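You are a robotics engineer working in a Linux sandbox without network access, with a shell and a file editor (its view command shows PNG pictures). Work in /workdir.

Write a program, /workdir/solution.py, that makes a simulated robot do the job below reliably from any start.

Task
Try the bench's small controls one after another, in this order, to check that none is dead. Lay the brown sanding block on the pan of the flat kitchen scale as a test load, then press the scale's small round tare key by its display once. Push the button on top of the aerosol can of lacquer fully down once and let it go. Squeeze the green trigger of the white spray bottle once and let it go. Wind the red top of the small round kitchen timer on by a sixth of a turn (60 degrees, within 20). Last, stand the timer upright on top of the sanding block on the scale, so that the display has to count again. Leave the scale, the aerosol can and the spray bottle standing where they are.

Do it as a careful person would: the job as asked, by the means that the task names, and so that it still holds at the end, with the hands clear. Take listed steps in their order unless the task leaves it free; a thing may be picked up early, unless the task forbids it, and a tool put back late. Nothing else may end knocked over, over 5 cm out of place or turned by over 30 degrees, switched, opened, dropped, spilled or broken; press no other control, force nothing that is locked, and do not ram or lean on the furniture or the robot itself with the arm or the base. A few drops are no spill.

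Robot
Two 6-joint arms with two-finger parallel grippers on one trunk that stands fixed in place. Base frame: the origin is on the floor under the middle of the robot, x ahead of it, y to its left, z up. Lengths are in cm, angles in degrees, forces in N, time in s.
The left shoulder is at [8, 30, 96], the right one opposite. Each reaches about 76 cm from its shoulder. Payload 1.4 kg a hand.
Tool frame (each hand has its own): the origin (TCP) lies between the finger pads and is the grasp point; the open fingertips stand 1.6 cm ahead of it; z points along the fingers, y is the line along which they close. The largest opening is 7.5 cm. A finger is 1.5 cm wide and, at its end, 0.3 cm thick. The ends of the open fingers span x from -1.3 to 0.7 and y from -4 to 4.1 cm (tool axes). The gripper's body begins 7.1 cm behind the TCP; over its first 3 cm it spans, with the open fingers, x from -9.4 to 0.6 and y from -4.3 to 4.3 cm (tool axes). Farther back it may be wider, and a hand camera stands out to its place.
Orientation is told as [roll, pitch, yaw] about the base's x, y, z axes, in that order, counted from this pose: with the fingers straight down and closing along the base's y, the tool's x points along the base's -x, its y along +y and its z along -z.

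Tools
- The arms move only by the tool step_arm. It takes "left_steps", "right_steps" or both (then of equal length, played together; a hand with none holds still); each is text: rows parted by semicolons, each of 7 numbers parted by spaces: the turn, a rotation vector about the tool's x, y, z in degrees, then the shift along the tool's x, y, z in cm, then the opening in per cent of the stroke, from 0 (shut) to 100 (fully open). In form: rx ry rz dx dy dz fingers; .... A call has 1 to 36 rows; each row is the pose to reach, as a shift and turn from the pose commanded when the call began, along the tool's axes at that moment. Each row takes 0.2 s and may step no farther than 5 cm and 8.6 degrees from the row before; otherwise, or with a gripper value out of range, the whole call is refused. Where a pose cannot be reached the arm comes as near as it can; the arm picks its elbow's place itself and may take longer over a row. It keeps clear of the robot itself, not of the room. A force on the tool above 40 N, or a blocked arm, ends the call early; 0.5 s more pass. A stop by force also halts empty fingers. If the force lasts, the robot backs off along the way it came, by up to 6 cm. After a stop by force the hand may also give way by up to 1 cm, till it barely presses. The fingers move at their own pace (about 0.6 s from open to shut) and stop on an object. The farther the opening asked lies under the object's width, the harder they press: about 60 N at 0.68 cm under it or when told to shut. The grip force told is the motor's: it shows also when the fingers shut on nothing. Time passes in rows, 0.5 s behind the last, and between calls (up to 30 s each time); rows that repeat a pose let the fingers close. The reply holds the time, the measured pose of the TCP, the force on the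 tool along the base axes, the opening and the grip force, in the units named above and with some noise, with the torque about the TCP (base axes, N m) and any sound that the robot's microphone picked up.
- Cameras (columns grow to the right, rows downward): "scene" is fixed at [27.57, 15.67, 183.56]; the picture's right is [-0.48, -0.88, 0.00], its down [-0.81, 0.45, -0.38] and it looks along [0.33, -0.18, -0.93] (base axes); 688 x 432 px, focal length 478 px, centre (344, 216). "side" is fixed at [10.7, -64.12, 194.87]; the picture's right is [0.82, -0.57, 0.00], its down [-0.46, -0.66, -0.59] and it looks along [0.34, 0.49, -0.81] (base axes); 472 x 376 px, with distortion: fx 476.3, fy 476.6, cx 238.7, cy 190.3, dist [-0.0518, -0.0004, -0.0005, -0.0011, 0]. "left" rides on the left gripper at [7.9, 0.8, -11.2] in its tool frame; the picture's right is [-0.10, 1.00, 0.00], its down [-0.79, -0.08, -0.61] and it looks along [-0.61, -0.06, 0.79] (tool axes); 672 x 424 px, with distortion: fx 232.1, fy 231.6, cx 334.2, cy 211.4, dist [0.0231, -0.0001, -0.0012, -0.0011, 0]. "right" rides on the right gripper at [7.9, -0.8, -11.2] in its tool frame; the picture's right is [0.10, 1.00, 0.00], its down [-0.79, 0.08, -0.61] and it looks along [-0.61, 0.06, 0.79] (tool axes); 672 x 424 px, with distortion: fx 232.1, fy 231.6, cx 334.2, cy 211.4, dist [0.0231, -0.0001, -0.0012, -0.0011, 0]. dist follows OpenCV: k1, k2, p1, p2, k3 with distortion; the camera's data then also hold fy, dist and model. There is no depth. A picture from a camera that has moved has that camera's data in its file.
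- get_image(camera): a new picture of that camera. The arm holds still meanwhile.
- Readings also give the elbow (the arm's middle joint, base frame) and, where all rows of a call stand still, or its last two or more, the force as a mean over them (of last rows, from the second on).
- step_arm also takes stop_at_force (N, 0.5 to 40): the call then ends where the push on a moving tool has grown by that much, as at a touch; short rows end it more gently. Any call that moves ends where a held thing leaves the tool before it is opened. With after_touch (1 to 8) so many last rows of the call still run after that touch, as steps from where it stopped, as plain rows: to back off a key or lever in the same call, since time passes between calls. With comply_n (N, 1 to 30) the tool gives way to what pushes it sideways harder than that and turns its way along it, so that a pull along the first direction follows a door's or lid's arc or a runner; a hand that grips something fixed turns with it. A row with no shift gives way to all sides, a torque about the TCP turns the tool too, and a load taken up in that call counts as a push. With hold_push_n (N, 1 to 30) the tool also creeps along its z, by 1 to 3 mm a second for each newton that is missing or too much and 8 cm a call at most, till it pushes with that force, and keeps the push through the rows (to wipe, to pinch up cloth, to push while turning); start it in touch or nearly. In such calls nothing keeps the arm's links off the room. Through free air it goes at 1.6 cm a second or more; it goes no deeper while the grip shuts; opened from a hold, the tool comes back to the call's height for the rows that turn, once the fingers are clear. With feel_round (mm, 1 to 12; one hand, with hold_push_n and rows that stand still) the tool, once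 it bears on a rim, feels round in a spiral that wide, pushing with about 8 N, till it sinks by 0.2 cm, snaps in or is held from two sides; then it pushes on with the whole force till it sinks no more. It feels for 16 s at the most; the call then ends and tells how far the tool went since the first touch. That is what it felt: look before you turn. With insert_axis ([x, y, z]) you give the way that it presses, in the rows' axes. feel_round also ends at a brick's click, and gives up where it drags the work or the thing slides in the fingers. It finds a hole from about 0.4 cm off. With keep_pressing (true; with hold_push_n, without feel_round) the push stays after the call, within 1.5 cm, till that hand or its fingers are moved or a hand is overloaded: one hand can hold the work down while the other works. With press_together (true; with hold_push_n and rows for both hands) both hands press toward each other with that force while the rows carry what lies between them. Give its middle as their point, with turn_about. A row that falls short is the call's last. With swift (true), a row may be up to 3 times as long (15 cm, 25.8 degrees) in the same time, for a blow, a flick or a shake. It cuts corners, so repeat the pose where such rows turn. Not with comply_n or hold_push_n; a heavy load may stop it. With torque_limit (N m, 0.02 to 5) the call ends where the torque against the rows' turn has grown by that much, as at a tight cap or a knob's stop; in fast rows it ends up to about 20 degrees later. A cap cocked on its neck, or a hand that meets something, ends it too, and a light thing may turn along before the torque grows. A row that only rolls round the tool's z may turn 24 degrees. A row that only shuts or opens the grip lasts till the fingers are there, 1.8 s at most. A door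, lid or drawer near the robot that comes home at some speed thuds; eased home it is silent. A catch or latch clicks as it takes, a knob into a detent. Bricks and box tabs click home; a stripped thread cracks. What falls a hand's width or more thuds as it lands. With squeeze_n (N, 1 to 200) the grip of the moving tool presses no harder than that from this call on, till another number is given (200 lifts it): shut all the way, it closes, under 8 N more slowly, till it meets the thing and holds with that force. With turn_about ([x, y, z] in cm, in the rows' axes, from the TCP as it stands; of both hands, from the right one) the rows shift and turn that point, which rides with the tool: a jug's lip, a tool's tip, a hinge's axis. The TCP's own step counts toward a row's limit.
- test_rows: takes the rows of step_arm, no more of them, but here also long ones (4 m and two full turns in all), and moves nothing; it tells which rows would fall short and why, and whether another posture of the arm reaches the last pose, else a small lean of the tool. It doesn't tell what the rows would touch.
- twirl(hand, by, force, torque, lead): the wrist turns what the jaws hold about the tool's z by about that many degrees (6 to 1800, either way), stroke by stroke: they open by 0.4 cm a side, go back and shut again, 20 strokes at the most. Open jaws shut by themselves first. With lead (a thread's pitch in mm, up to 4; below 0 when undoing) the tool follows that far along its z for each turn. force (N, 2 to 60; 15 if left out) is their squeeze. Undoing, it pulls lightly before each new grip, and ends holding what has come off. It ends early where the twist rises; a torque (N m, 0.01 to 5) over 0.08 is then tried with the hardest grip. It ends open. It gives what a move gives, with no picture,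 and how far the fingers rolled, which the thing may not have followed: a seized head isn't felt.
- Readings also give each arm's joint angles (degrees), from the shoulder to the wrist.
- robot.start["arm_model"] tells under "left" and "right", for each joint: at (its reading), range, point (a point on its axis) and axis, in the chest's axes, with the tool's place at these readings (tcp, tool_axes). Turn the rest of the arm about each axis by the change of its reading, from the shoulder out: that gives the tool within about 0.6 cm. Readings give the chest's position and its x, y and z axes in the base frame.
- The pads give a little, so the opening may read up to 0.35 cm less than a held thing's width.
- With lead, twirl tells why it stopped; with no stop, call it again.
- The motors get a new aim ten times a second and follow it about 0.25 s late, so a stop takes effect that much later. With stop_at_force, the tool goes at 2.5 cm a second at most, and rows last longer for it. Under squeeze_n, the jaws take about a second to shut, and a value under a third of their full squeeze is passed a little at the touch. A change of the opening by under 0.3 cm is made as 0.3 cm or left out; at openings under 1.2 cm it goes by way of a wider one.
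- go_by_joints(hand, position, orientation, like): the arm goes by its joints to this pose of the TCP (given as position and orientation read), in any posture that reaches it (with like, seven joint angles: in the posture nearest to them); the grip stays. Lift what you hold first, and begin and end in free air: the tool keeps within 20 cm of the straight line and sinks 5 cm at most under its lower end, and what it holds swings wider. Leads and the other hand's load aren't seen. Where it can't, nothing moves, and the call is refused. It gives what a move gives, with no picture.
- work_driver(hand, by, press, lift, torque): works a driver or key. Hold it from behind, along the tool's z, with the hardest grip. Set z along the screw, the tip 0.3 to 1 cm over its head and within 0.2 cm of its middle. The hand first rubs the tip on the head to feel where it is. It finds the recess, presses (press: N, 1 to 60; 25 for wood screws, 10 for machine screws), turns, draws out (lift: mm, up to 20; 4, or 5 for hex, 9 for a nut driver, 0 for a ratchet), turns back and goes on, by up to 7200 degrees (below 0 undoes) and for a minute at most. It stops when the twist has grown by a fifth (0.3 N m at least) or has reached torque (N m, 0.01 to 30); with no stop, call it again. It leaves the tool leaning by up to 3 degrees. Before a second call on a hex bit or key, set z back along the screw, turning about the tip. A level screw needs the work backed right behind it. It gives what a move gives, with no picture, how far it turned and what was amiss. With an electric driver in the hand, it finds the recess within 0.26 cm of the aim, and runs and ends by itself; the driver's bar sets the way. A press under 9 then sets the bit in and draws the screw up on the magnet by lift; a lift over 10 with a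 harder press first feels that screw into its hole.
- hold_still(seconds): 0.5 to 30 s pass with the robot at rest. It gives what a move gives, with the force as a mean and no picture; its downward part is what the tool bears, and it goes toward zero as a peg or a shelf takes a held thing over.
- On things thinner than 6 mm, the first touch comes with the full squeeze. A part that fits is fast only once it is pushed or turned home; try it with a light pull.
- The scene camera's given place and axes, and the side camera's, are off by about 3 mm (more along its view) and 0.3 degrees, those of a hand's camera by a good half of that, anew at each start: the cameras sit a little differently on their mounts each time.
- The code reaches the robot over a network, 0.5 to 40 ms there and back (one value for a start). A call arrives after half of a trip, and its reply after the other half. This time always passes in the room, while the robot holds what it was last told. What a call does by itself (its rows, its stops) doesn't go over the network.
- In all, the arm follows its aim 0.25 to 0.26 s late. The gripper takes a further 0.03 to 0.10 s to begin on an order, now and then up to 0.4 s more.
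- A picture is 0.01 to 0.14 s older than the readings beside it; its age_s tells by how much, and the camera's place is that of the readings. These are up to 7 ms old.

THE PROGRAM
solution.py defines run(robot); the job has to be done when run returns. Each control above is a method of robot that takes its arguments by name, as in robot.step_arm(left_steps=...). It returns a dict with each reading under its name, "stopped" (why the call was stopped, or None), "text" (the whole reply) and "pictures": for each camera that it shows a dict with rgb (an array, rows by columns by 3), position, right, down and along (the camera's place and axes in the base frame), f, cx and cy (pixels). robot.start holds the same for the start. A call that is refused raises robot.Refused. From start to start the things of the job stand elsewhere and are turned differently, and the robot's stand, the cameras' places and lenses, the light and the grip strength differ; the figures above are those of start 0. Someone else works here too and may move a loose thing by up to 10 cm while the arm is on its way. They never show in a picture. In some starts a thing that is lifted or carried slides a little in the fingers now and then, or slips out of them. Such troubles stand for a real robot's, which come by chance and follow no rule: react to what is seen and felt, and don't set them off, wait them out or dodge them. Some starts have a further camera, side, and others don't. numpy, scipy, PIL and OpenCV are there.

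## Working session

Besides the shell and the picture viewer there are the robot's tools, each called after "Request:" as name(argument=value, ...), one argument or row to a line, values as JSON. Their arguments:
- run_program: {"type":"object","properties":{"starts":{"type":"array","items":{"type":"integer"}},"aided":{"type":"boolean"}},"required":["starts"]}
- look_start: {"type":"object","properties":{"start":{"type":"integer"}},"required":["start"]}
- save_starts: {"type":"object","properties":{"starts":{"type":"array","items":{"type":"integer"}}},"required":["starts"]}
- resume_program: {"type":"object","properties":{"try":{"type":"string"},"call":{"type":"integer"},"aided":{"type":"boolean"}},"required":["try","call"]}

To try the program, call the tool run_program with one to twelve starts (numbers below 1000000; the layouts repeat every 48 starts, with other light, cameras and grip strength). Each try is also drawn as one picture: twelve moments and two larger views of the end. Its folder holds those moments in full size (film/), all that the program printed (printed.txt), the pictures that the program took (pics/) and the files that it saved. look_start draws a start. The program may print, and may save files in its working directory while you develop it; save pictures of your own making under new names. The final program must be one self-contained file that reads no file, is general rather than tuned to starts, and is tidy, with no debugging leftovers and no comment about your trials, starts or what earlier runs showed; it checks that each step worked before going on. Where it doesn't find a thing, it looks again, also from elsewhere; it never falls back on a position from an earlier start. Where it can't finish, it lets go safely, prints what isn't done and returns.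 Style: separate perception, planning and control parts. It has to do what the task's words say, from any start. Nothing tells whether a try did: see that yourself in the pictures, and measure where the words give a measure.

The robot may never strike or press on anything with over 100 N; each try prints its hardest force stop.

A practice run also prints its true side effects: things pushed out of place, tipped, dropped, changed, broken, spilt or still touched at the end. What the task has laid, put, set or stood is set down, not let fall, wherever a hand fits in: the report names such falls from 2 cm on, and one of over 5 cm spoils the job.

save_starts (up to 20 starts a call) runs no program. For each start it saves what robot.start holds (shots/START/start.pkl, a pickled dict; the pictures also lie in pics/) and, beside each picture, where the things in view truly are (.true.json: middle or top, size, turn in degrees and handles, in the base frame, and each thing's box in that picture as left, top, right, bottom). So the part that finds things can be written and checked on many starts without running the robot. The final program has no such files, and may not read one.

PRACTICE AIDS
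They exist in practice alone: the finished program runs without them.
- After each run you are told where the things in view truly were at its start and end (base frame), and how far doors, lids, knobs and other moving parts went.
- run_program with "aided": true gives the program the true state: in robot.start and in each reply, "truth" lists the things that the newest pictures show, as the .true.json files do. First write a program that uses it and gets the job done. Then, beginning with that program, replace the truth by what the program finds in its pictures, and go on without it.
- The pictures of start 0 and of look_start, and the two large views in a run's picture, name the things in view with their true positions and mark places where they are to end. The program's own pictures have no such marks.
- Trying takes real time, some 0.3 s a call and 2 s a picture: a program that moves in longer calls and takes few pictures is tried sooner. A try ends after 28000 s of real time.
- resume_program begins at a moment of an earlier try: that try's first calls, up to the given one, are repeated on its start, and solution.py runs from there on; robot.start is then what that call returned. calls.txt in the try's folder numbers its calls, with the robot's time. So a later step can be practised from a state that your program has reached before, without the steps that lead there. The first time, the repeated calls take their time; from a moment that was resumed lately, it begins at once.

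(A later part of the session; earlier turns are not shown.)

```bash
cd /workdir; cat src/e_eyes.py src/f_plan.py
```

```text
def dial_reading(view, place):
    """How far the timer's dial is wound past a numeral (0 to 60); None if its pointer is out of sight."""
    offsets = np.arange(-66, 67)
    angles = np.radians(bearing(transform(inverse(place), view.eye)) + offsets)
    ring = np.c_[np.cos(angles), np.sin(angles), 0 * angles]

    def marks(colour, radius, low, high, width):
        """How strongly marks of a colour show round the timer, between two heights."""
        points = transform(place, radius * ring + np.linspace(low, high, 7)[:, None, None] * UP)
        band = view.sample(COLOURS.index(colour), points).mean(axis=0)
        return gaussian_filter1d((band - minimum_filter1d(band, 21)) * view.shows(points).all(axis=0), width)

    pointer = marks("red", 3.2, 2.3, 3.0, 1.5)
    at = offsets[np.argmax(pointer)]
    if pointer.max() < 0.15 or abs(at) > 59:
        return None
    ink = marks("dark", 3.05, 4.45, 4.9, 4) * np.cos(np.radians(offsets)) * (np.abs(offsets) < 55)
    return float(at - np.argmax(np.bincount(offsets % 60, ink))) % 60


class Dial:
    """How far the timer is wound, followed from reading to reading. At rest it has run down to zero."""

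    RUN_DOWN = 0.1  # degrees a second

    def __init__(self):
        self.angle, self.time, self.is_known = 0.0, 0.0, False

    def read(self, view, place, time):
        """Takes a reading if the view gives one; since the last, the dial has had one stroke at most."""
        reading = dial_reading(view, place)
        if reading is not None:
            least = max(self.angle - self.RUN_DOWN * (time - self.time), 0) - 12
            self.angle, self.time, self.is_known = least + (reading - least) % 60, time, True


def within_reach(points):
    """Which points lie on the part of the bench that the job's things can be on."""
    from_shoulder = np.hypot(points[:, 0] - 8, np.abs(points[:, 1]) - 30)
    return (from_shoulder < 78) & (points[:, 0] > 28)


def surface_under(points, places):
    """The height at which a thing would rest at these points."""
    heights = np.full(len(points), BENCH_TOP)
    for name in ("scale", "block"):
        if name in places:
            place = places[name]
            inside = distances(name, place, points * [1, 1, 0] + UP * (place[2, 3] + 1)) < 0
            heights[inside] = np.maximum(heights[inside], place[2, 3] + MODELS[name].prisms[0][6])
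    return heights


def evidence(views, name, place, others):
    """How far views speak for (above zero) or against a thing at a place, and the place fitted to them."""
    total = 0.0
    for view in views:
        fitted = refine(view, {name: place}, RESTING, (5, 3), others)[0][name]
        contour = Contour(view, name, fitted, others)
        support = contour.support()
        total += support - 0.35 * contour.in_sight
        place = fitted if support > SURE else place
    return total, place


class Eyes:
    """Keeps the places of the things, and the arms' offsets, in step with what the cameras show."""

    def __init__(self, robot, hands):
        self.robot, self.hands = robot, hands
        self.places = {}
        self.fixed = [camera for camera in ("scene", "side") if camera in robot.start["pictures"]]
        self.mounts = {name: self.find_mount(name) for name in HANDS}

    def find_mount(self, name):
        """The camera's pose on a hand, from how it sees the open fingers."""
        picture, tool = self.robot.start["pictures"][name], read_pose(self.robot.start, name)
        view = View(picture, camera_of(picture))
        refine(view, {"open fingers": tool}, FIXED, (10, 6, 4, 3, 3), camera_doubt=np.eye(6) * 0.17 ** 2)
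        return inverse(tool) @ view.camera

    def view(self, camera):
        """A new view, its camera and the things that it bears out fitted to each other."""
        picture = self.robot.get_image(camera=camera)["pictures"][camera]
        balls = np.concatenate([hand.balls() for hand in self.hands.values()])
        hand = self.hands.get(camera)
        if hand is None:
            view = View(picture, camera_of(picture), balls)
            self.register(view, np.diag([0.4, 0.4, 0.6, 0.3, 0.3, 0.3]) ** 2, view.eye)
            return view
        hand.arm.age()
        view = View(picture, hand.pose @ self.mounts[camera], balls)
        if hand.load:
            self.fit_load(view, hand)
        doubt = self.register(view, hand.arm.pose_doubt(hand.posture), hand.pose[:3, 3])
        if doubt is not None:
            hand.arm.learn(hand.reading, view.camera @ inverse(self.mounts[camera]), doubt)
        return view

    def occluders(self):
        return {**self.places, **{hand.load.name: hand.pose @ hand.load.place
                                  for hand in self.hands.values() if hand.load}}

    def register(self, view, doubt, pivot):
        """Fits a view to the known things. Gives the doubt that remains, or None if none is borne out."""
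        start, others = view.camera, self.occluders()
        chosen = {name: place for name, place in self.places.items()
                  if Contour(view, name, place, others).in_sight > 0.6}
        while chosen:
            change = likeliest_change(view, chosen, others, doubt, pivot)
            fitted, remaining = refine(view, chosen, RESTING, (8, 5, 3, 3), others, doubt, pivot, change)
            support = {name: Contour(view, name, place, others).support() for name, place in fitted.items()}
            worst = min(support, key=support.get)
            if support[worst] > LOST and max(support.values()) > SURE:
                for name in fitted:
                    if support[name] > SURE:
                        self.put(name, fitted[name])
                return remaining
            del chosen[worst]
            view.camera = start
        return None

    def put(self, name, place):
        """Notes a place; a thing that is about upright is taken to rest flat on what lies under it."""
        if lean_of(place) < 4:
            under = {other: at for other, at in self.places.items() if name in CARRIED.get(other, ())}
            place = standing([*place[:2, 3], surface_under(place[None, :3, 3], under)[0]], yaw_of(place))
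        self.places[name] = place

    def fit_load(self, view, hand):
        """Finds how the held thing now sits in the fingers."""
        name, expected = hand.load.name, hand.pose @ hand.load.place
        fits = [refine(view, {name: expected}, doubt, reaches)[0][name]
                for doubt, reaches in ((LOOSE / 3, (6, 4, 3)), (LOOSE, (24, 16, 10, 6, 4, 3)))]
        supports = [Contour(view, name, place).support() for place in fits]
        best = int(supports[1] > supports[0] + 0.05)
        if supports[best] > LOST and travel(expected, fits[best]) > 1.0:
            hand.load.place = inverse(hand.pose) @ fits[best]

    def search(self, name, views):
        """Looks for a thing all over the views, and notes the place that they bear out best."""
        others = {other: place for other, place in self.occluders().items() if other != name}
        under = {other: at for other, at in self.places.items() if name in CARRIED.get(other, ())}
        guesses = [self.places[name]] if name in self.places else []
        middle = guesses[0][:3, 3] if guesses else np.array([55.0, 0.0, BENCH_TOP])
        heights = {BENCH_TOP, *surface_under(np.array([at[:3, 3] for at in under.values()]).reshape(-1, 3), under)}
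        for view, height in itertools.product(views, heights):
            def allowed(points):
                return within_reach(points) & (np.abs(surface_under(points, under) - height) < 0.1)
            guesses.append(find(view, name, np.r_[middle[:2], height], allowed, others)[1])
        weighed = [evidence(views, name, guess, others) for guess in guesses if guess is not None]
        weight, place = max(weighed, key=lambda pair: pair[0], default=(0, None))
        if weight > 0.15:
            self.put(name, place)
        return weight > 0.15

    def survey(self, cameras):
        """Searches these cameras' views for each thing not clearly where it was. Gives needed ones not found."""
        views, unsure = [], THINGS
        for camera in cameras:
            views.append(self.view(camera))
            if not self.places or camera == cameras[-1]:
                unsure = [name for name in THINGS if name not in self.places
                          or evidence(views, name, self.places[name], self.places)[0] < 0.6]
                unsure = [name for name in unsure if not self.search(name, views)]
        return NEEDED.intersection(unsure)

    def look(self, hand, name):
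        """Gives a view from a hand if it shows the thing, and no other thing has moved."""
        view, others = self.view(hand.name), self.occluders()
        contours = {other: Contour(view, other, place, others) for other, place in self.places.items()}
        missing = [other for other, contour in contours.items() if contour.support() < (
            LOST if other == name else 0.25 * (contour.in_sight == 1))]
        if not missing:
            return view
        before, views = dict(self.places), [view, *map(self.view, self.fixed)]
        for other in missing:
            self.search(other, views)
        if any(travel(before[other], self.places[other]) > 1.5 for other in missing):
            return None
        if name in missing:
            hand.arm.doubt *= 4
            return None
        return view


# =============================================================================
# Planning
# =============================================================================

PARKS = {"left": pose((32, 36, 108), tool_axes(-22, 44)), "right": pose((32, -36, 108), tool_axes(22, 44))}
LOOKOUTS = [("left", pose((38, 18, 103), tool_axes(-5, 16))), ("right", pose((36, -8, 105), tool_axes(10, 20)))]
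PLATFORM_FRONT, PLATFORM_TOP = 16.0, 89.0
CARRY_HEIGHT = 2.0


@dataclass
class Load:
    name: str
    place: np.ndarray  # in the tool frame


@dataclass
class Approach:
    """How a hand comes to a thing: its opening, and its poses in the thing's frame."""
    hand: str
    opening: float
    standoff: np.ndarray
    work: np.ndarray
    rating: float
    turn: float = 0.0        # the turn that there is room for, once it grips
    base: str = None         # what the thing is to be carried to (None: the bench)
    goal: np.ndarray = None  # and its place on that


def backed(tool, back=4.0, up=3.0):
    """The pose drawn back along the fingers and raised."""
    return pose(UP * up) @ tool @ pose(-UP * back)


def clearance(arm, postures, opening, places, load=None, target=None):
    """For each posture, the least room left round the arm and its load.

    At work on a target, the fingers may touch that, and need less room than the rest of the arm.
    """
    def room(points, names):
        gaps = np.minimum(points[..., 2] - BENCH_TOP,
                          np.maximum(points[..., 0] - PLATFORM_FRONT, points[..., 2] - PLATFORM_TOP))
        for name in names:
            gaps = np.minimum(gaps, distances(name, places[name], points, 8.0))
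        return gaps

    centres, radii = arm.balls(postures, opening)
    first = len(radii) - len(finger_balls(0))
    limbs = room(centres[:, :first], places) - radii[:first]
    fingers = room(centres[:, first:], set(places) - {target}) - radii[first:]
    gaps = [limbs, fingers * (2.5 if target else 1.0)]
    if load:
        foot = MODELS[load.name].edges[::7, :3] * [1, 1, 0]
        gaps.append(1.5 * room(transform(arm.poses(postures) @ load.place, foot), places))
    return np.concatenate(gaps, axis=1).min(1)


def rate(arm, poses, opening, places, target):
    """Rates sets of poses (the last axis before the poses' own) by the slack and the room that they leave."""
    shape = poses.shape[:-2]
    postures = arm.postures(poses).reshape(-1, shape[-1], 6)
    slack = arm.slack(postures.reshape(-1, 6)).reshape(-1, shape[-1]).min(1)
    room = np.zeros(len(slack))
    if np.any(slack > 3):
        room[slack > 3] = clearance(arm, postures[slack > 3].reshape(-1, 6), opening, places,
                                    target=target).reshape(-1, shape[-1]).min(1)
    crooked = np.abs(postures[:, -1, 4] - 90) / 250
    rating = slack.clip(0, 10) / 10 + room.clip(0, 2.5) / 1.25 - crooked
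    return np.where(room > 0.6, rating, -np.inf).reshape(shape[:-1])


def waypoints(start, goal, load):
    """Poses that a way may lead through; with a load they keep it upright."""
    random = np.random.default_rng(0)
    if load:
        line = between(start, goal, np.linspace(0, 1, 7))
        low, high = sorted([start[2, 3], goal[2, 3]])
        near = [shifted(p, UP * (z - p[2, 3])) for p in line for z in (low, high, high + 2, high + 4, high + 7)]
        spread, up = np.array([6, 6, 0, 0, 0, 20]), 9
    else:
        near = [backed(p, back, up) for p in (start, goal) for back in (0, 5, 10) for up in (0, 3, 7, 13, 20)]
        spread, up = np.array([9, 9, 2, 5, 15, 15]), 22
    line = between(start, goal, random.uniform(0, 1, 120))
    return near + [nudged(p, spread * random.standard_normal(6) + np.r_[UP * random.uniform(0, up), 0, 0, 0],
                          p[:3, 3]) for p in line]


def route(arm, start, goal, opening, places, load=None):
    """Poses that lead in straight lines from start to goal, with as much room as is to be had."""
    nodes = np.array([start, goal, *waypoints(start, goal, load)])
    least_slack = min(2.0, *(arm.slack(arm.postures(nodes[:2])) - 0.5))
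    if least_slack < -1:
        raise Failure("the pose is out of reach")
    nodes = nodes[arm.slack(arm.postures(nodes)) > least_slack]
    end_room = clearance(arm, arm.postures(nodes[:2]), opening, places, load)

    def spare(poses, margin):
        """Room beyond the margin, which shrinks toward ends that have less."""
        postures = arm.postures(poses)
        if arm.slack(postures).min() <= least_slack:
            return np.array([-1.0])
        eased = [room - 0.15 + 0.15 * travel(end, poses) for room, end in zip(end_room, nodes)]
        return clearance(arm, postures, opening, places, load) - np.minimum(np.minimum(*eased), margin)

    lengths = np.array([travel(node, nodes) for node in nodes]) + 3.0
    if load:
        heights = nodes[:, 2, 3] - nodes[:2, 2, 3].min()
        lengths *= 1 + 0.1 * (heights + heights[:, None])
    for margin in (2.5, 1.3, 0.6, min(0.6, *end_room) - 0.4):
        free = spare(nodes, margin) > 0
        costs, checked = np.where(free & free[:, None], lengths, np.inf), set()
        for _ in range(150):
            ahead = dijkstra(costs, indices=1, return_predecessors=True)[1]
            if ahead[0] < 0:
                break
            way = [0]
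            while way[-1] != 1:
                way.append(ahead[way[-1]])
            for a, b in set(zip(way, way[1:])) - checked:
                fractions = np.linspace(0, 1, int(travel(nodes[a], nodes[b]) / 1.2) + 3)
                if spare(between(nodes[a], nodes[b], fractions), margin).min() < 0:
                    costs[a, b] = costs[b, a] = np.inf
                    break
                checked.add((a, b))
            else:
                return list(nodes[way[1:]])
    raise Failure("there is no free way")


def best_approach(arms, places, name, opening, options):
    """The best of options (standoff and work pose in the thing's frame, and a cost) for either hand."""
    poses, costs = np.array([option[:2] for option in options]), np.array([option[2] for option in options])
    poses = np.stack([poses[:, 0], [between(a, b, [0.5])[0] for a, b in poses], poses[:, 1]], axis=1)
    ratings = {hand: rate(arm, places[name] @ poses, opening, places, name) - costs for hand, arm in arms.items()}
    hand = max(ratings, key=lambda hand: ratings[hand].max())
    best = np.argmax(ratings[hand])
    if not np.isfinite(ratings[hand][best]):
        raise Failure(f"no hand can get at the {name}")
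    return Approach(hand, opening, poses[best, 0], poses[best, 2], ratings[hand][best])


def plan_key(arms, places):
    """The tip of the shut fingers, steep on the tare key."""
    options = []
    for azimuth, tilt in itertools.product(range(-180, 180, 10), range(10, 50, 5)):
        axes = tool_axes(azimuth, tilt)
        work = pose(TARE_KEY + TIP_RADIUS * UP - axes @ TIP, axes)
        options.append((backed(work), work, abs(tilt - 25) / 50 + abs(azimuth) / 300))
    return best_approach(arms, places, "scale", 0.0, options)


def plan_button(arms, places):
    """The shut fingers laid flat on the can's button, where they cannot slide off."""
    options = []
    for azimuth, tilt in itertools.product(range(-180, 180, 5), (87, 82)):
        axes = tool_axes(azimuth, tilt)
        work = pose(CAN_BUTTON - axes @ FINGER_EDGE, axes)
        options.append((backed(work, 5.0, 2.0), work, (87 - tilt) / 20))
    return best_approach(arms, places, "can", 0.0, options)


def plan_trigger(arms, places):
    """The fingertips from the side round the bottle's neck and trigger, best from a little below the head."""
    options = []
    for side, skew, tilt in itertools.product((0, 180), (0, -4, 4, -8, 8), range(85, 110, 3)):
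        axes = tool_axes(side + skew, tilt)
        work = pose(TRIGGER_GRIP + axes[:, 2] * [-0.9, -0.9, 1.5], axes)
        options.append((backed(work, 6.0, -0.5), work, abs(skew) / 10 + (106 - tilt) / 20))
    return best_approach(arms, places, "bottle", STROKE, options)


def grip_pose(tilt, tip_height, back=0.0):
    """The hand round a thing, in its frame: pointing along its x, with the fingertips at a height."""
    axes = tool_axes(0, tilt)
    return pose((-back, 0, tip_height + TIP_RADIUS - (axes @ TIP)[2]), axes)


def grips_of(name):
    """The grips by which a thing can be carried, and their costs."""
    heights, backs = {"block": ((0.8, 1.9), (0, 1.5, 3)), "timer": ((2.0, 3.0, 4.0), (0,))}[name]
    options = list(itertools.product(range(5, 70, 5), heights, backs))
    return (np.array([grip_pose(*option) for option in options]),
            np.array([abs(tilt - 25) / 100 + 0.35 * (height - heights[0]) + 0.15 * back
                      for tilt, height, back in options]))


def turned_round(place, step):
    return np.array([place @ standing((0, 0, 0), yaw) for yaw in range(0, 360, step)])


def alike(name, place):
    """The places that a thing's symmetry makes the same as this one."""
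    return turned_round(place, MODELS[name].symmetry or 10)


def rate_grips(arms, places, name, spots, height=CARRY_HEIGHT):
    """Ratings by hand, spot and grip, for picking a thing up from the spots or setting it down there."""
    work = spots[:, None] @ grips_of(name)[0]
    poses = np.stack([backed(work), backed(work, 2.0, 1.5), work, pose(UP * height) @ work], axis=2)
    return np.array([rate(arm, poses, STROKE, places, name) for arm in arms.values()])


def best_leg(name, sources, source_ratings, goals, goal_ratings):
    """The best rating of carrying a thing in one grip, and the hand, source, goal and grip that give it."""
    turn = np.abs(wrap(np.array([[yaw_of(goal) - yaw_of(source) for goal in goals] for source in sources])))
    a, b = source_ratings[:, :, None], goal_ratings[:, None]
    total = 0.7 * np.minimum(a, b) + 0.15 * (a + b) - turn[..., None] / 300 - grips_of(name)[1]
    return total.max(), np.unravel_index(np.argmax(total), total.shape)


def free_spots(places, name):
    """Points near a thing where it could stand: on bench that is known to be there, as things stand on it."""
    corners = [transform(place, MODELS[other].edges[:, :3])[:, :2] for other, place in places.items()]
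    hull = cv2.convexHull(np.concatenate(corners).astype(np.float32))
    steps = sorted(itertools.product(np.arange(-21, 22, 3.0), repeat=2), key=lambda step: np.hypot(*step))
    points = places[name][:2, 3] + steps
    return [np.r_[point, BENCH_TOP] for point in points if cv2.pointPolygonTest(hull, tuple(point), True) > 2]


def stands_free(places, name, place):
    foot = transform(place, MODELS[name].edges[:, :3] * [1, 1, 0] + UP)
    return all(distances(other, at, foot).min() > 1.5 for other, at in places.items() if other != name)


def plan_leg(arms, places, name, goals):
    """The approach that picks a thing up to set it on one of the goals."""
    sources = alike(name, places[name])
    others = {other: place for other, place in places.items() if other != name}
    rating, (hand, source, goal, grip) = best_leg(name, sources, rate_grips(arms, places, name, sources),
                                                  goals, rate_grips(arms, others, name, goals))
    frame = inverse(places[name]) @ sources[source]
    work = sources[source] @ grips_of(name)[0][grip]
    return Approach(list(arms)[hand], STROKE, inverse(places[name]) @ backed(work), inverse(places[name]) @ work,
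                    rating, goal=goals[goal] @ inverse(frame))


def plan_stopover(arms, places, name, goals):
    """A place on the bench from which a thing can be carried to the goals, and the rating by that way."""
    others = {other: place for other, place in places.items() if other != name}
    sources = alike(name, places[name])
    source_ratings, goal_ratings = rate_grips(arms, places, name, sources), rate_grips(arms, others, name, goals)
    spots = [standing(point, yaw) for point in free_spots(places, name)
             for yaw in range(0, max(MODELS[name].symmetry, 1), 15)]
    best = (-np.inf, None)
    for spot in [spot for spot in spots if stands_free(places, name, spot)][:60]:
        turns = alike(name, spot)
        ratings = rate_grips(arms, others, name, turns)
        rating = min(best_leg(name, sources, source_ratings, turns, ratings)[0],
                     best_leg(name, turns, ratings, goals, goal_ratings)[0])
        if rating > best[0] + 0.1:
            best = rating, turns
    return best


def plan_carry(arms, places, name):
    """The next leg of a thing's way to its seat: straight there, or to a stopover if that is far easier."""
    base, point, _ = SEATS[name]
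    goals = turned_round(places[base] @ pose(point), 10)
    approach = plan_leg(arms, places, name, goals)
    approach.base, approach.goal = base, inverse(places[base]) @ approach.goal
    if approach.rating < 1.6:
        rating, spots = plan_stopover(arms, places, name, goals)
        if rating > approach.rating + 0.3:
            approach = plan_leg(arms, places, name, spots)
    if not np.isfinite(approach.rating):
        raise Failure(f"no hand can carry the {name}")
    return approach


def plan_refuge(arm, tool, places, load):
    """The hand's pose that sets its load on the nearest free spot of the bench."""
    held = tool @ load.place
    for point in free_spots({**places, load.name: held}, load.name):
        spot = standing(point, yaw_of(held))
        work = spot @ inverse(load.place)
        if stands_free(places, load.name, spot) and np.isfinite(rate(arm, work[None], STROKE, places, load.name)):
            return work
    raise Failure(f"there is no free spot for the {load.name}")


def plan_winding(arms, places, wanted=60):
    """The approach to the timer's dial that leaves most room for a clockwise turn."""
    step, tilts = 5, np.arange(15, 70, 5)
    grips = np.array([grip_pose(tilt, DIAL_GRIP_HEIGHT) for tilt in tilts])
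    work = turned_round(places["timer"], step)[:, None] @ grips
    poses = np.stack([backed(work), backed(work, 2.0, 1.5), work], axis=2)
    options = []
    for hand, arm in arms.items():
        ratings = worst = rate(arm, poses, STROKE, places, "timer") - np.abs(tilts - 35) / 60
        for count in range(1, wanted // step + 1):
            worst = np.minimum(worst, np.roll(ratings, count, axis=0))
            index = np.unravel_index(np.argmax(worst), worst.shape)
            options.append((worst[index] - 15 / (count * step), hand, index, count * step))
    rating, hand, index, turn = max(options, key=lambda option: option[0])
    if not np.isfinite(rating):
        raise Failure("no hand can turn the timer")
    standoff, _, grip = inverse(places["timer"]) @ poses[index]
    return Approach(hand, STROKE, standoff, grip, rating, turn)
```

```bash
cd /workdir; cat src/g_control.py
```

```text
# =============================================================================
# Control
# =============================================================================

def eased(count):
    """Fractions of a way, a row each, that begin and end slowly."""
    return (1 - np.cos(np.linspace(0, np.pi, count + 1)[1:])) / 2


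class Hand:
    """Moves one soft arm and its gripper. Its command is the aim plus a lead that overcomes friction."""

    FRICTION = np.array([0.2, 0.7, 0.6, 0.45, 0.3, 0.3])  # the lead that a moving joint needs

    def __init__(self, robot, name, readings):
        self.robot, self.name, self.readings = robot, name, readings
        self.arm = Arm(robot.start, name)
        self.fingers, self.load, self.sounds = 100.0, None, []
        self.way_out = None  # while the hand is at a thing: the move, in its own frame, that takes it clear
        self.resync()

    @property
    def reading(self):
        return np.array(self.readings[f"{self.name}_joint angles"], float)[Arm.JOINTS]

    @property
    def posture(self):
        return self.reading + self.arm.offsets

    @property
    def pose(self):
        return self.arm.poses(self.posture)[0]

    @property
    def aimed_pose(self):
        return self.arm.poses(self.aim + self.arm.offsets)[0]

    @property
    def opening(self):
        return float(np.clip(self.readings[f"{self.name}_opening"], 0, STROKE))

    def balls(self):
        centres, radii = self.arm.balls(self.posture, self.opening)
        return np.c_[centres[0], radii]

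    def resync(self):
        """Makes the command the pose that is read, so that it is known again."""
        self.aim, self.command = self.reading, self.reading
        self.lead, self.strain = np.zeros(6), np.zeros(6)
        with contextlib.suppress(self.robot.Refused):
            self.readings.update(self.robot.go_by_joints(
                hand=self.name, position=self.readings[f"{self.name}_position"],
                orientation=self.readings[f"{self.name}_orientation"]))

    def send(self, commands, **options):
        """Plays commanded joint angles as rows, with long steps split."""
        rows = [self.command]
        for command in commands:
            change = change_between(*self.arm.poses([rows[-1], command]))
            count = 1 + int(max(np.linalg.norm(change[:3]) / 4.5, np.linalg.norm(change[3:]) / 7))
            rows.extend(np.linspace(rows[-1], command, count + 1)[1:])
        for chunk in np.array_split(np.array(rows[1:]), (len(rows) + 34) // 36):
            steps = inverse(self.arm.poses(self.command)) @ self.arm.poses(chunk)
            table = np.c_[rotation_vector(steps), steps[:, :3, 3], np.full(len(steps), self.fingers)]
            text = ";".join(" ".join(f"{value:.3f}" for value in row) for row in table)
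            try:
                reply = self.robot.step_arm(**{f"{self.name}_steps": text}, **options)
            except self.robot.Refused as refusal:
                reply = {"stopped": str(refusal)}
            self.readings.update(reply)
            self.command = chunk[-1]
            self.sounds.append(str(reply.get("heard", "")))
            trouble = reply["stopped"] or next((key for key in reply if "out of reach" in key), None)
            if trouble:
                self.resync()
                raise Failure(f"the {self.name} arm was stopped ({trouble})")

    def commands(self, poses, pushes=0.0, at=None):
        """The commands that lead the hand through poses while it bears down at a point (or its TCP)."""
        postures = self.arm.postures(poses)
        if np.isnan(postures).any():
            raise Failure("a pose on the way is out of reach")
        commands = []
        for tool, posture, push in zip(poses, postures, np.broadcast_to(pushes, len(poses))):
            aim = posture - self.arm.offsets
            self.lead = np.clip(self.lead + 3 * (aim - self.aim), -self.FRICTION, self.FRICTION)
            self.aim = aim
            force = UP * ((WEIGHTS[self.load.name] if self.load else 0.0) - push)
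            self.strain = self.arm.strain(posture, force, tool[:3, 3] if at is None else at)
            commands.append(aim + self.lead + self.strain)
        return commands

    def follow(self, poses, pace=2.0):
        """Goes through poses in straight lines, easing in and out, at pace cm a row on average."""
        path = []
        for a, b in zip([self.aimed_pose, *poses], poses):
            path.extend(between(a, b, eased(int(travel(a, b) / pace) + 3)))
        self.send(self.commands(np.array(path + path[-1:] * 2)))

    def back_off(self):
        """Leaves the thing that the hand is at, upward first if that is where the way out leads."""
        if self.way_out is not None:
            start, end, self.way_out = self.aimed_pose, self.aimed_pose @ self.way_out, None
            self.follow([shifted(start, np.clip(end[2, 3] - start[2, 3], 0, 1.5) * UP), end], pace=0.9)

    def miss(self, goal):
        """How far the hand is off a pose; its height and its turn matter less."""
        return np.linalg.norm(change_between(self.pose, goal) * [1, 1, 0.5, 0.1, 0.1, 0.1])

    def settle(self, goal):
        """Corrects the command until the joints are read at the goal."""
        self.aim = self.arm.postures(goal)[0] - self.arm.offsets
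        for _ in range(4):
            if self.miss(goal) < 0.2:
                break
            error = self.aim - self.reading
            way = np.sign(error)
            lead = way * np.clip((self.command - self.strain - self.reading) * way, 0.6 * self.FRICTION,
                                 2.5 * self.FRICTION)
            command = np.where(np.abs(error) > 0.06, self.aim + lead + self.strain, self.command)
            self.send(np.linspace(self.command, command, 3)[[1, 2, 2, 2]])
        self.lead = np.clip(self.command - self.strain - self.aim, -self.FRICTION, self.FRICTION)

    def bear_down(self, tool, pushes, at=None):
        """Comes slowly to a pose and stays there while the downward push takes these values, a row each."""
        count = int(travel(self.aimed_pose, tool) / 0.25)
        phases = np.r_[np.arange(1, count + 1) / (count + 1), np.ones(len(pushes))]
        self.send(self.commands(between(self.aimed_pose, tool, phases), np.r_[np.zeros(count), pushes], at))

    def twist(self, axis, angle, push, lift):
        """Bears down or lifts, turns clockwise about an upright axis and eases off, all in one call."""
        rise, turn = np.linspace(0, 1, 5), eased(int(angle / 3.5) + 4)
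        parts, efforts = np.r_[np.zeros(4), turn, np.ones(7)], np.r_[rise[1:], np.ones(len(turn)), rise[::-1], 0, 0]
        poses = [shifted(turned(self.aimed_pose, -angle * part * UP, axis), lift * effort * UP)
                 for part, effort in zip(parts, efforts)]
        self.send(self.commands(np.array(poses), push * efforts))

    def set_fingers(self, opening, squeeze=40):
        if self.fingers != 100 * opening / STROKE:
            self.fingers = 100 * opening / STROKE
            self.send([self.command] * 7, squeeze_n=squeeze)

    def is_holding(self):
        """Whether the shut fingers stand as far apart as the block and the timer are wide."""
        return self.fingers == 0 and 5.6 < self.opening < 6.7
```

```bash
cd /workdir; cat src/h_job.py
```

```text
# =============================================================================
# The job
# =============================================================================

HOVER = 0.9  # the height over a button at which the fingers are aligned
KEY_PUSHES = [2, 4, 5, 5]
BUTTON_PUSHES = [4, 8, 12, 16, 19, 19, 19, 19, 19, 14, 9, 4, 2, 2, 2]  # eased off, or the arm counts as blocked
WINDING_PUSH = 12.0
DIAL_AIM, DIAL_ENOUGH, LONGEST_STROKE = 68.0, 58.0, 35.0  # a little past 60, as the timer runs down


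class Job:
    """The steps of the bench check. Each makes sure that it has worked, and may be begun again."""

    def __init__(self, robot):
        self.readings = dict(robot.start)
        self.hands = {name: Hand(robot, name, self.readings) for name in HANDS}
        self.arms = {name: hand.arm for name, hand in self.hands.items()}
        self.eyes = Eyes(robot, self.hands)
        self.places = self.eyes.places
        self.dial = Dial()
        self.worked = set()  # the things whose control has clicked

    # ---- getting about ----

    def go(self, hand, goal):
        way = route(hand.arm, hand.aimed_pose, goal, hand.opening, self.places, hand.load)
        hand.follow(way, pace=1.2 if hand.load else 2.0)

    def park(self, *names):
        for name in names:
            if travel(self.hands[name].pose, PARKS[name]) > 4:
                self.go(self.hands[name], PARKS[name])

    def take_turn(self, name):
        """The hand that is to work next, after the other one has made room."""
        self.park(*set(HANDS) - {name})
        return self.hands[name]

    def look_round(self):
        """Finds the things with the hands out of the way, and from over the bench if some stay hidden."""
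        self.park(*HANDS)
        missing = self.eyes.survey([*self.eyes.fixed, *HANDS])
        for name, lookout in LOOKOUTS:
            if missing:
                self.go(self.take_turn(name), lookout)
                missing &= self.eyes.survey([*self.eyes.fixed, name])
        self.park(*HANDS)
        if missing:
            raise Failure(f"cannot find the {' and the '.join(sorted(missing))}")

    def reach(self, name, plan):
        """Brings a hand to the standoff of a planned approach to a thing, in sight of it."""
        for _ in range(3):
            approach = plan(self.arms, self.places)
            hand, planned_for = self.take_turn(approach.hand), self.places[name]
            self.go(hand, planned_for @ approach.standoff)
            hand.set_fingers(approach.opening)
            if self.eyes.look(hand, name) and travel(planned_for, self.places[name]) < 2.5:
                return hand, approach
        raise Failure(f"cannot get a clear sight of the {name}")

    def close_in(self, hand, name, approach, above):
        """Goes from the standoff to the work pose. Gives the view from there, or None if the thing is amiss."""
        def goal():
            return shifted(self.places[name] @ approach.work, above * UP)

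        hand.way_out = inverse(approach.work) @ approach.standoff
        hand.follow([self.places[name] @ approach.standoff, goal()], pace=0.7)
        for tolerance in (0.3, 0.38, 0.45):
            if travel(hand.pose, goal()) > 2.0:
                break
            hand.settle(goal())
            view = self.eyes.look(hand, name)
            if not view or hand.miss(goal()) < tolerance:
                return view
        return None

    def get_at(self, name, plan, above=0.0):
        """Brings a hand to the work pose of a plan, or just above it. Gives the hand, approach and view."""
        for _ in range(3):
            hand, approach = self.reach(name, plan)
            view = self.close_in(hand, name, approach, above)
            if view:
                return hand, approach, view
            hand.back_off()
        raise Failure(f"cannot get the fingers to the {name}")

    # ---- carrying ----

    def is_seated(self, name, share=1.0):
        """Whether a thing stands upright on its seat, within a share of the leeway there."""
        base, point, leeway = SEATS[name]
        offset = transform(inverse(self.places[base]), self.places[name][:3, 3]) - point
        return np.all(np.abs(offset) < share * leeway) and lean_of(self.places[name]) < 6

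    def pick(self, hand, name):
        hand.set_fingers(0)
        if not hand.is_holding():
            raise Failure(f"the fingers have missed the {name}")
        hand.load = Load(name, inverse(hand.pose) @ self.places.pop(name))
        hand.follow([shifted(hand.aimed_pose, CARRY_HEIGHT * UP)], pace=0.7)

    def put(self, hand, base, goal):
        """Carries the load over its goal (on a base, or on the bench), aligns it by sight and lowers it."""
        def tool(height):
            return pose(UP * height) @ (self.places[base] @ goal if base else goal) @ inverse(hand.load.place)

        for _ in range(5):
            self.go(hand, tool(CARRY_HEIGHT))
            hand.settle(tool(CARRY_HEIGHT))
            seen = self.eyes.look(hand, base)
            if not hand.is_holding():
                raise Failure(f"the {hand.load.name} has slipped out")
            if seen and travel(hand.pose, tool(CARRY_HEIGHT)) < 1.2:
                hand.follow([tool(1.0), tool(-0.4)], pace=0.4)
                return
        raise Failure(f"cannot align the {hand.load.name}")

    def let_go(self, hand):
        """Opens the fingers and draws them back."""
        if hand.load:
            load, hand.load = hand.load, None
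            self.eyes.put(load.name, hand.pose @ load.place)
        hand.set_fingers(STROKE)
        hand.back_off()

    def seat(self, name):
        """Sets a thing on its seat, unless it is there."""
        if self.is_seated(name):
            return
        for leg in range(4):
            hand, approach, _ = self.get_at(name, functools.partial(plan_carry, name=name))
            self.pick(hand, name)
            self.put(hand, approach.base, approach.goal)
            self.let_go(hand)
            if not self.eyes.look(hand, name):
                self.look_round()
            if self.is_seated(name, 1.0 if leg else 0.8):
                return
        raise Failure(f"the {name} will not stay on the {SEATS[name][0]}")

    # ---- the controls ----

    @contextlib.contextmanager
    def working(self, hand, name):
        """Notes a thing's click, even if the move is cut short, so that it is never worked twice."""
        hand.sounds.clear()
        try:
            yield
        finally:
            if any("click" in sound for sound in hand.sounds):
                self.worked.add(name)
        if name not in self.worked:
            raise Failure(f"the control of the {name} does not click")

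    def press(self, hand, name, approach, point, pushes):
        """Presses a button down once with the shut fingers."""
        place = self.places[name]
        with self.working(hand, name):
            hand.bear_down(place @ approach.work, pushes, transform(place, point))
            hand.back_off()

    def twist(self, hand, angle, push, lift=0.0):
        """Turns the timer's dial clockwise. Pushed down, its body stays; lifted, it turns along."""
        hand.set_fingers(0)
        if not hand.is_holding():
            raise Failure("the fingers have missed the dial")
        self.dial.is_known = False
        hand.twist(self.places["timer"][:3, 3], angle, push, lift)
        hand.set_fingers(STROKE)

    def read_dial(self, view):
        """Whether the dial is now known to be wound far enough."""
        if view:
            self.dial.read(view, self.places["timer"], self.readings["time_s"])
        return self.dial.is_known and self.dial.angle >= DIAL_ENOUGH

    # ---- the steps ----

    def find_things(self):
        """The left hand begins low among the things, so it rises and is put away first."""
        self.eyes.survey([*self.eyes.fixed, *HANDS])
        left = self.hands["left"]
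        if left.pose[2, 3] < BENCH_TOP + 12:
            left.follow([shifted(left.pose, 7 * UP)])
        self.park("left")
        self.eyes.survey([*self.eyes.fixed, "left"])
        self.look_round()

    def lay_block(self):
        self.seat("block")

    def press_tare(self):
        if "scale" not in self.worked:
            self.seat("block")
            hand, approach, _ = self.get_at("scale", plan_key, HOVER)
            if not self.is_seated("block"):
                raise Failure("the block has left the pan")
            self.press(hand, "scale", approach, TARE_KEY, KEY_PUSHES)

    def push_can(self):
        if "can" not in self.worked:
            hand, approach, _ = self.get_at("can", plan_button, HOVER)
            self.press(hand, "can", approach, CAN_BUTTON, BUTTON_PUSHES)

    def squeeze_trigger(self):
        if "bottle" not in self.worked:
            hand = self.get_at("bottle", plan_trigger)[0]
            with self.working(hand, "bottle"):
                hand.set_fingers(0, squeeze=35)
                self.let_go(hand)

    def wind_timer(self):
        """Winds stroke by stroke, reading the dial; while its pointer is hidden, turns the whole timer."""
        for _ in range(24):
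            hand, approach, view = self.get_at("timer", plan_winding)
            wound = self.read_dial(view)
            if not wound:
                if self.dial.is_known:
                    self.twist(hand, min(approach.turn, LONGEST_STROKE, DIAL_AIM - self.dial.angle), WINDING_PUSH)
                else:
                    self.twist(hand, approach.turn, -WEIGHTS["timer"], lift=0.6)
                wound = self.read_dial(self.eyes.look(hand, "timer"))
            self.let_go(hand)
            if wound:
                return
        raise Failure("the dial does not turn")

    def stand_timer(self):
        if not self.is_seated("timer"):
            self.seat("block")
            self.seat("timer")
        self.look_round()
        if not self.is_seated("timer"):
            raise Failure("the timer has not stayed on the block")

    # ---- when a step goes wrong ----

    def free(self, hand):
        """Sets down what a hand still holds, and takes it away from the things."""
        if hand.load and hand.is_holding():
            with contextlib.suppress(Failure):
                self.go(hand, shifted(plan_refuge(hand.arm, hand.pose, self.places, hand.load), CARRY_HEIGHT * UP))
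            place = hand.pose @ hand.load.place
            drop = place[2, 3] - surface_under(place[None, :3, 3], self.places)[0]
            with contextlib.suppress(Failure):
                hand.follow([shifted(hand.pose, -(drop + 0.4) * UP)], pace=0.4)
        if hand.load or hand.opening > 1:
            self.let_go(hand)
        hand.back_off()
        self.park(hand.name)

    def attempt(self, step, tries=5):
        """Does a step. After any trouble it frees the hands, looks round and begins the step again."""
        for tries_left in reversed(range(tries)):
            try:
                return step()
            except (Failure, ValueError) as trouble:
                for hand in self.hands.values():
                    with contextlib.suppress(Failure, ValueError):
                        self.free(hand)
                if not tries_left:
                    raise Failure(trouble) from trouble
                with contextlib.suppress(Failure, ValueError):
                    self.look_round()


def run(robot):
    job = Job(robot)
    steps = [("find the things", job.find_things),
             ("lay the block on the scale", job.lay_block),
             ("press the tare key", job.press_tare),
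             ("push the can's button", job.push_can),
             ("squeeze the trigger", job.squeeze_trigger),
             ("wind the timer", job.wind_timer),
             ("stand the timer on the block", job.stand_timer)]
    for index, (_, step) in enumerate(steps):
        try:
            job.attempt(step)
        except Failure as trouble:
            print(f"Stopped, as {trouble}. Not done: " + "; ".join(words for words, _ in steps[index:]) + ".")
            return
    print(f"All steps are done. The dial was read at {job.dial.angle:.0f} degrees.")
```

```bash
cd /workdir; cat dev/wrap.py dev/sum.py dev/lib.py dev/ed.py dev/build.py; ls dev; ls; ls runs 2>/dev/null | tail -5
```

```text
import pickle, time, traceback
np.set_printoptions(precision=2,suppress=True,linewidth=220)
_run=run
_LOG=[]; _OUT=open('out.txt','w'); _TRUTH={}; _T=[0]
def say(*a): print('%5.1f #%d'%(_T[0],len(_LOG)-1),*a,file=_OUT,flush=True)
class _Rec:
    def __init__(s,r): s.r=r; s.start=r.start; s.Refused=r.Refused; _LOG.append(('start',{},r.start)); s.note(r.start)
    def note(s,o):
        for t in o.get('truth',[]): _TRUTH[t['name']]=t
        _T[0]=o.get('time_s',_T[0])
    def __getattr__(s,n):
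        def f(**k):
            try: o=getattr(s.r,n)(**k)
            except s.r.Refused as e: _LOG.append((n,k,None)); say('REFUSED',n,e); raise
            _LOG.append((n,k,o)); s.note(o)
            if o.get('stopped'): say('STOP',o['stopped'])
            if o.get('heard'): say('HEARD',o['heard'])
            return o
        return f
def _trace(cls,name,fmt):
    f=getattr(cls,name)
    def g(*a,**k):
        r=f(*a,**k); x=fmt(r,*a,**k)
        if x: say(name,x)
        return r
    setattr(cls,name,g)
def _pl(n,p): return '%s(%.1f,%.1f,%.1f|%d%s)'%(n[:2],*p[:3,3],yaw_of(p),'' if lean_of(p)<1 else ' lean%d'%lean_of(p))
def _tool(p):
    z=p[:3,2]; return '(%.1f,%.1f,%.1f az%d t%d)'%(*p[:3,3],bearing(z-p[:3,0]),np.degrees(np.arccos(-z[2])))
def _tr():
    out=[]
    for k,n in(('sanding block','bl'),('kitchen timer','ti')):
        t=_TRUTH.get(k)
        if t: out.append('%s%s|%d,%d'%(n,t['centre'],t['yaw'],t['tilt']))
    return ' '.join(out+[str(_TRUTH[k]['now']) for k in('dial','kitchen scale tare button','lacquer spray button','spray bottle trigger') if k in _TRUTH])
_offs={}
def _view(r,s,c):
    o=s.occluders(); t=' '.join('%s%.2f'%(n[:2],C.support()) for n,p in o.items() for C in[Contour(r,n,p,o)] if C.in_sight>.6)
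    if c in HANDS:
        h=s.hands[c]; d=change_between(h.arm.poses(h.reading+_offs.get(c,0))[0],h.pose); _offs[c]=h.arm.offsets
        t+=' d=%s'%d.round(1)
        if h.load: t+=' load '+_pl(h.load.name,h.pose@h.load.place)
    return c+' '+t
_trace(Eyes,'view',_view)
_trace(Eyes,'search',lambda r,s,n,v:'%s %s'%(n,_pl(n,s.places[n]) if r else 'NOT FOUND'))
_trace(Eyes,'survey',lambda r,s,*a:' '.join(_pl(n,p) for n,p in s.places.items()))
_trace(Eyes,'look',lambda r,s,h,n,*a:'%s %s  T %s'%('ok' if r else 'NO',_pl(n,s.places[n]) if n else '',_tr()))
_trace(Hand,'follow',lambda r,s,p,*a,**k:'%s %d %s lag %s'%(s.name[0],len(p),_tool(p[-1]),change_between(p[-1],s.pose).round(1)))
_trace(Hand,'settle',lambda r,s,p,*a,**k:'%s'%change_between(p,s.pose))
_trace(Hand,'bear_down',lambda r,s,p,*a,**k:'%s F %s T %s'%(change_between(p,s.pose),s.readings[s.name+'_ft_force'],_tr()))
_trace(Hand,'twist',lambda r,s,p,*a,**k:'%s %s T %s'%(a,change_between(s.aimed_pose,s.pose),_tr()))
_trace(Hand,'set_fingers',lambda r,s,*a,**k:'%s %.2f T %s'%(a,s.opening,_tr()))
import sys
_fr=Job.free
def _free(s,h):
    e=sys.exc_info()[1]
    if h.name=='left': say('TROUBLE',repr(e) if isinstance(e,Failure) else traceback.format_exc(),_tr())
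    return _fr(s,h)
Job.free=_free
_dr=dial_reading
def dial_reading(*a):
    r=_dr(*a); say('dial',r,_tr()); return r
for _n in('lay_block','press_tare','push_can','squeeze_trigger','wind_timer','stand_timer'): _trace(Job,_n,lambda r,s:'========== DONE')
def run(robot):
    try: _run(_Rec(robot))
    except Exception: say(traceback.format_exc()); print(traceback.format_exc()[-400:])
    finally:
        say('cpu',time.process_time()); pickle.dump(_LOG,open('log.pkl','wb'))
import copy
_STATES=[]; _ev=Eyes.view
def _view2(s,c,*a,**k):
    _STATES.append(dict(i=len(_LOG),camera=c,caller=sys._getframe(1).f_code.co_name,wanted=sys._getframe(1).f_locals.get('name'),places=dict(s.places),mounts=s.mounts,truth=dict(_TRUTH),
        hands={n:dict(offsets=h.arm.offsets,shift=h.arm.shift,doubt=h.arm.doubt.copy(),load=h.load and (h.load.name,h.load.place),readings={k:v for k,v in h.readings.items() if k.startswith(n)}) for n,h in s.hands.items()}))
    return _ev(s,c,*a,**k)
Eyes.view=_view2
_run2=run
def run(robot):
    try: _run2(robot)
    finally: pickle.dump(_STATES,open('states.pkl','wb'))
import sys,glob,re
for r in sys.argv[1:]:
  for d in sorted(glob.glob('/workdir/runs/%03d_start*'%int(r))):
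    L=open(d+'/out.txt').read().splitlines(); out=[]
    for l in L:
        w=l.split()
        if len(w)<3: out.append(l[:150]); continue
        k=w[2]
        if 'DONE' in l: out.append('<%s %s>'%(k[:9],w[0].split('.')[0]))
        elif k=='HEARD': out.append('%s(%s)'%(' '.join(w[3:]),w[1]))
        elif k=='PEAK': out.append('PEAK'+' '.join(w[3:]))
        elif k in('STOP','REFUSED','TROUBLE'): out.append('\n   !! '+l[:170]+'\n   ')
        elif k=='look' and w[3]=='NO': out.append('NO:%s%s'%(w[4][:2],w[1]))
        elif k=='search' and float(w[0])>5: out.append('s:%s'%(w[3][:2]+('?' if 'NOT' in l else '')))
        elif k=='dial': out.append('d%s'%('-' if w[3]=='None' else w[3].split('.')[0]+('/'+w[-4].split('.')[0] if len(w)>5 else '')))
        elif not w[1].startswith('#'): out.append('\n'+l[:150])
    print(d.split('/')[-1],' '.join(out))
import sys; sys.path.insert(0,'/workdir/dev')
from common import *
import common
from build import source
exec(compile(source(),'solution','exec'))
np.set_printoptions(precision=2,suppress=True,linewidth=200)
NAMES={'block':('sanding block',0),'timer':('kitchen timer',-90),'scale':('kitchen scale',90),'can':('lacquer spray can',90),'bottle':('spray bottle',-90),'stamp':('rubber stamp',90)}
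def true_places(things):
    if not isinstance(things,dict): things={t['name']:t for t in things}
    out={}
    for n,(k,dy) in NAMES.items():
        if k in things:
            t=things[k]; out[n]=standing([*t['centre'][:2],t['foot_top_z'][0]],t['yaw']+dy)@pose([0,.35*(n=='bottle'),0])
    return out
class View(View):
    def __init__(s,p,camera=None,balls=np.empty((0,4))):
        super().__init__(p,camera_of(p) if camera is None else camera,balls); s.rgb=p['rgb']
def draw(view,places,S=2,rgb=None,label=False):
    im=cv2.resize(view.rgb if rgb is None else rgb,None,fx=S,fy=S,interpolation=cv2.INTER_CUBIC)
    for n,p in places.items():
        c=Contour(view,n,p,places)
        if not len(c.points): continue
        off,st=c.search(3)
        for uv,o,s in zip((view.project(c.points)+.5)*S-.5,off,st):
            cv2.circle(im,tuple((uv*16).astype(int)),10,(0,255,0) if s>.3 and abs(o)<1.5 else (255,0,255),-1,cv2.LINE_AA,4)
        if label: cv2.putText(im,'%s %.2f'%(n,c.support()),tuple((view.project(c.points).mean(0)*S).astype(int)+10),0,.45,(0,0,255),1)
    return im
def hand_views(n):
    L=runlog(n); last={}
    for i,(name,kw,o) in enumerate(L):
        if not o: continue
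        last.update({k:v for k,v in o.items() if k!='pictures'})
        for c,p in o.get('pictures',{}).items(): yield i,c,p,dict(last)
def robot_balls(arms,o):
    out=[]
    for h in HANDS:
        c,r=arms[h].balls(np.array(o[h+'_joint angles'])[Arm.JOINTS],o[h+'_opening']); out.append(np.c_[c[0],r])
    return np.concatenate(out)
def in_reach(P): return np.min([np.linalg.norm(P[:,:2]-[8,y],axis=1) for y in(30,-30)],0)<76
def states(run):
    import pickle
    n,s=run.split(':'); d='/workdir/runs/%03d_start%s'%(int(n),s); L=pickle.load(open(d+'/log.pkl','rb')); return L,pickle.load(open(d+'/states.pkl','rb'))
def restore(L,S):
    class Stub:
        start=L[0][2]; k=S['i']-1
        def get_image(s,camera):
            for j in list(range(S['i'],len(L))):
                if L[j][0]!='get_image': break
                if camera in L[j][2]['pictures']: return L[j][2]
            raise KeyError(camera)
    r=Stub(); hands={}
    for n,d in S['hands'].items():
        h=Hand.__new__(Hand); h.name,h.readings,h.arm=n,d['readings'],Arm(r.start,n); h.arm.offsets,h.arm.doubt=d['offsets'],d['doubt'].copy(); h.arm.shift=d.get('shift',np.zeros(3)); h.load=d['load'] and Load(*d['load']); hands[n]=h
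    E=Eyes.__new__(Eyes); E.robot,E.hands,E.places,E.mounts=r,hands,dict(S['places']),S['mounts']; E.fixed=[c for c in('scene','side') if c in r.start['pictures']]
    return E
def sub(f,*pairs):
    s=open('/workdir/'+f).read()
    for a,b in zip(pairs[::2],pairs[1::2]):
        assert s.count(a)>=1,(f,a); s=s.replace(a,b)
    open('/workdir/'+f,'w').write(s)
def span(f,a,b,new):
    s=open('/workdir/'+f).read(); i=s.index(a); j=s.index(b,i) if b else len(s)
    open('/workdir/'+f,'w').write(s[:i]+new+s[j:])
import sys,glob
def source(parts='abcdefgh'):
    return ''.join(open(f).read() for f in sorted(glob.glob('/workdir/src/[a-z]_*.py')) if f.split('/')[-1][0] in parts)
if __name__=='__main__':
    s=source(sys.argv[1] if len(sys.argv)>1 else 'abcdefgh')
    for f in sys.argv[2:]: s+='\n\n'+open(f).read()
    open('/workdir/solution.py','w').write(s); print(len(s.splitlines()),'lines')
a1.py
a2.py
build.py
can.py
common.py
e1.py
e2.py
e3.py
e4.py
e5.py
e6.py
e7.py
e8.py
ed.py
explib.py
f1.py
f2.py
f3.py
kin.py
lib.py
par.pkl
replay.py
shapes.py
show.py
sum.py
t1.py
t10.py
t11.py
t12.py
t13.py
t14.py
t15.py
t16.py
t17.py
t18.py
t19.py
t2.py
t20.py
t21.py
t22.py
t23.py
t24.py
t3.py
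t4.py
t5.py
t6.py
t7.py
t8.py
t9.py
wrap.py
x1.py
dev
out
pics
runs
shots
solution.py
src
src_v1
start0
025_start21
025_start22
025_start23
025_start6
025_start9
```

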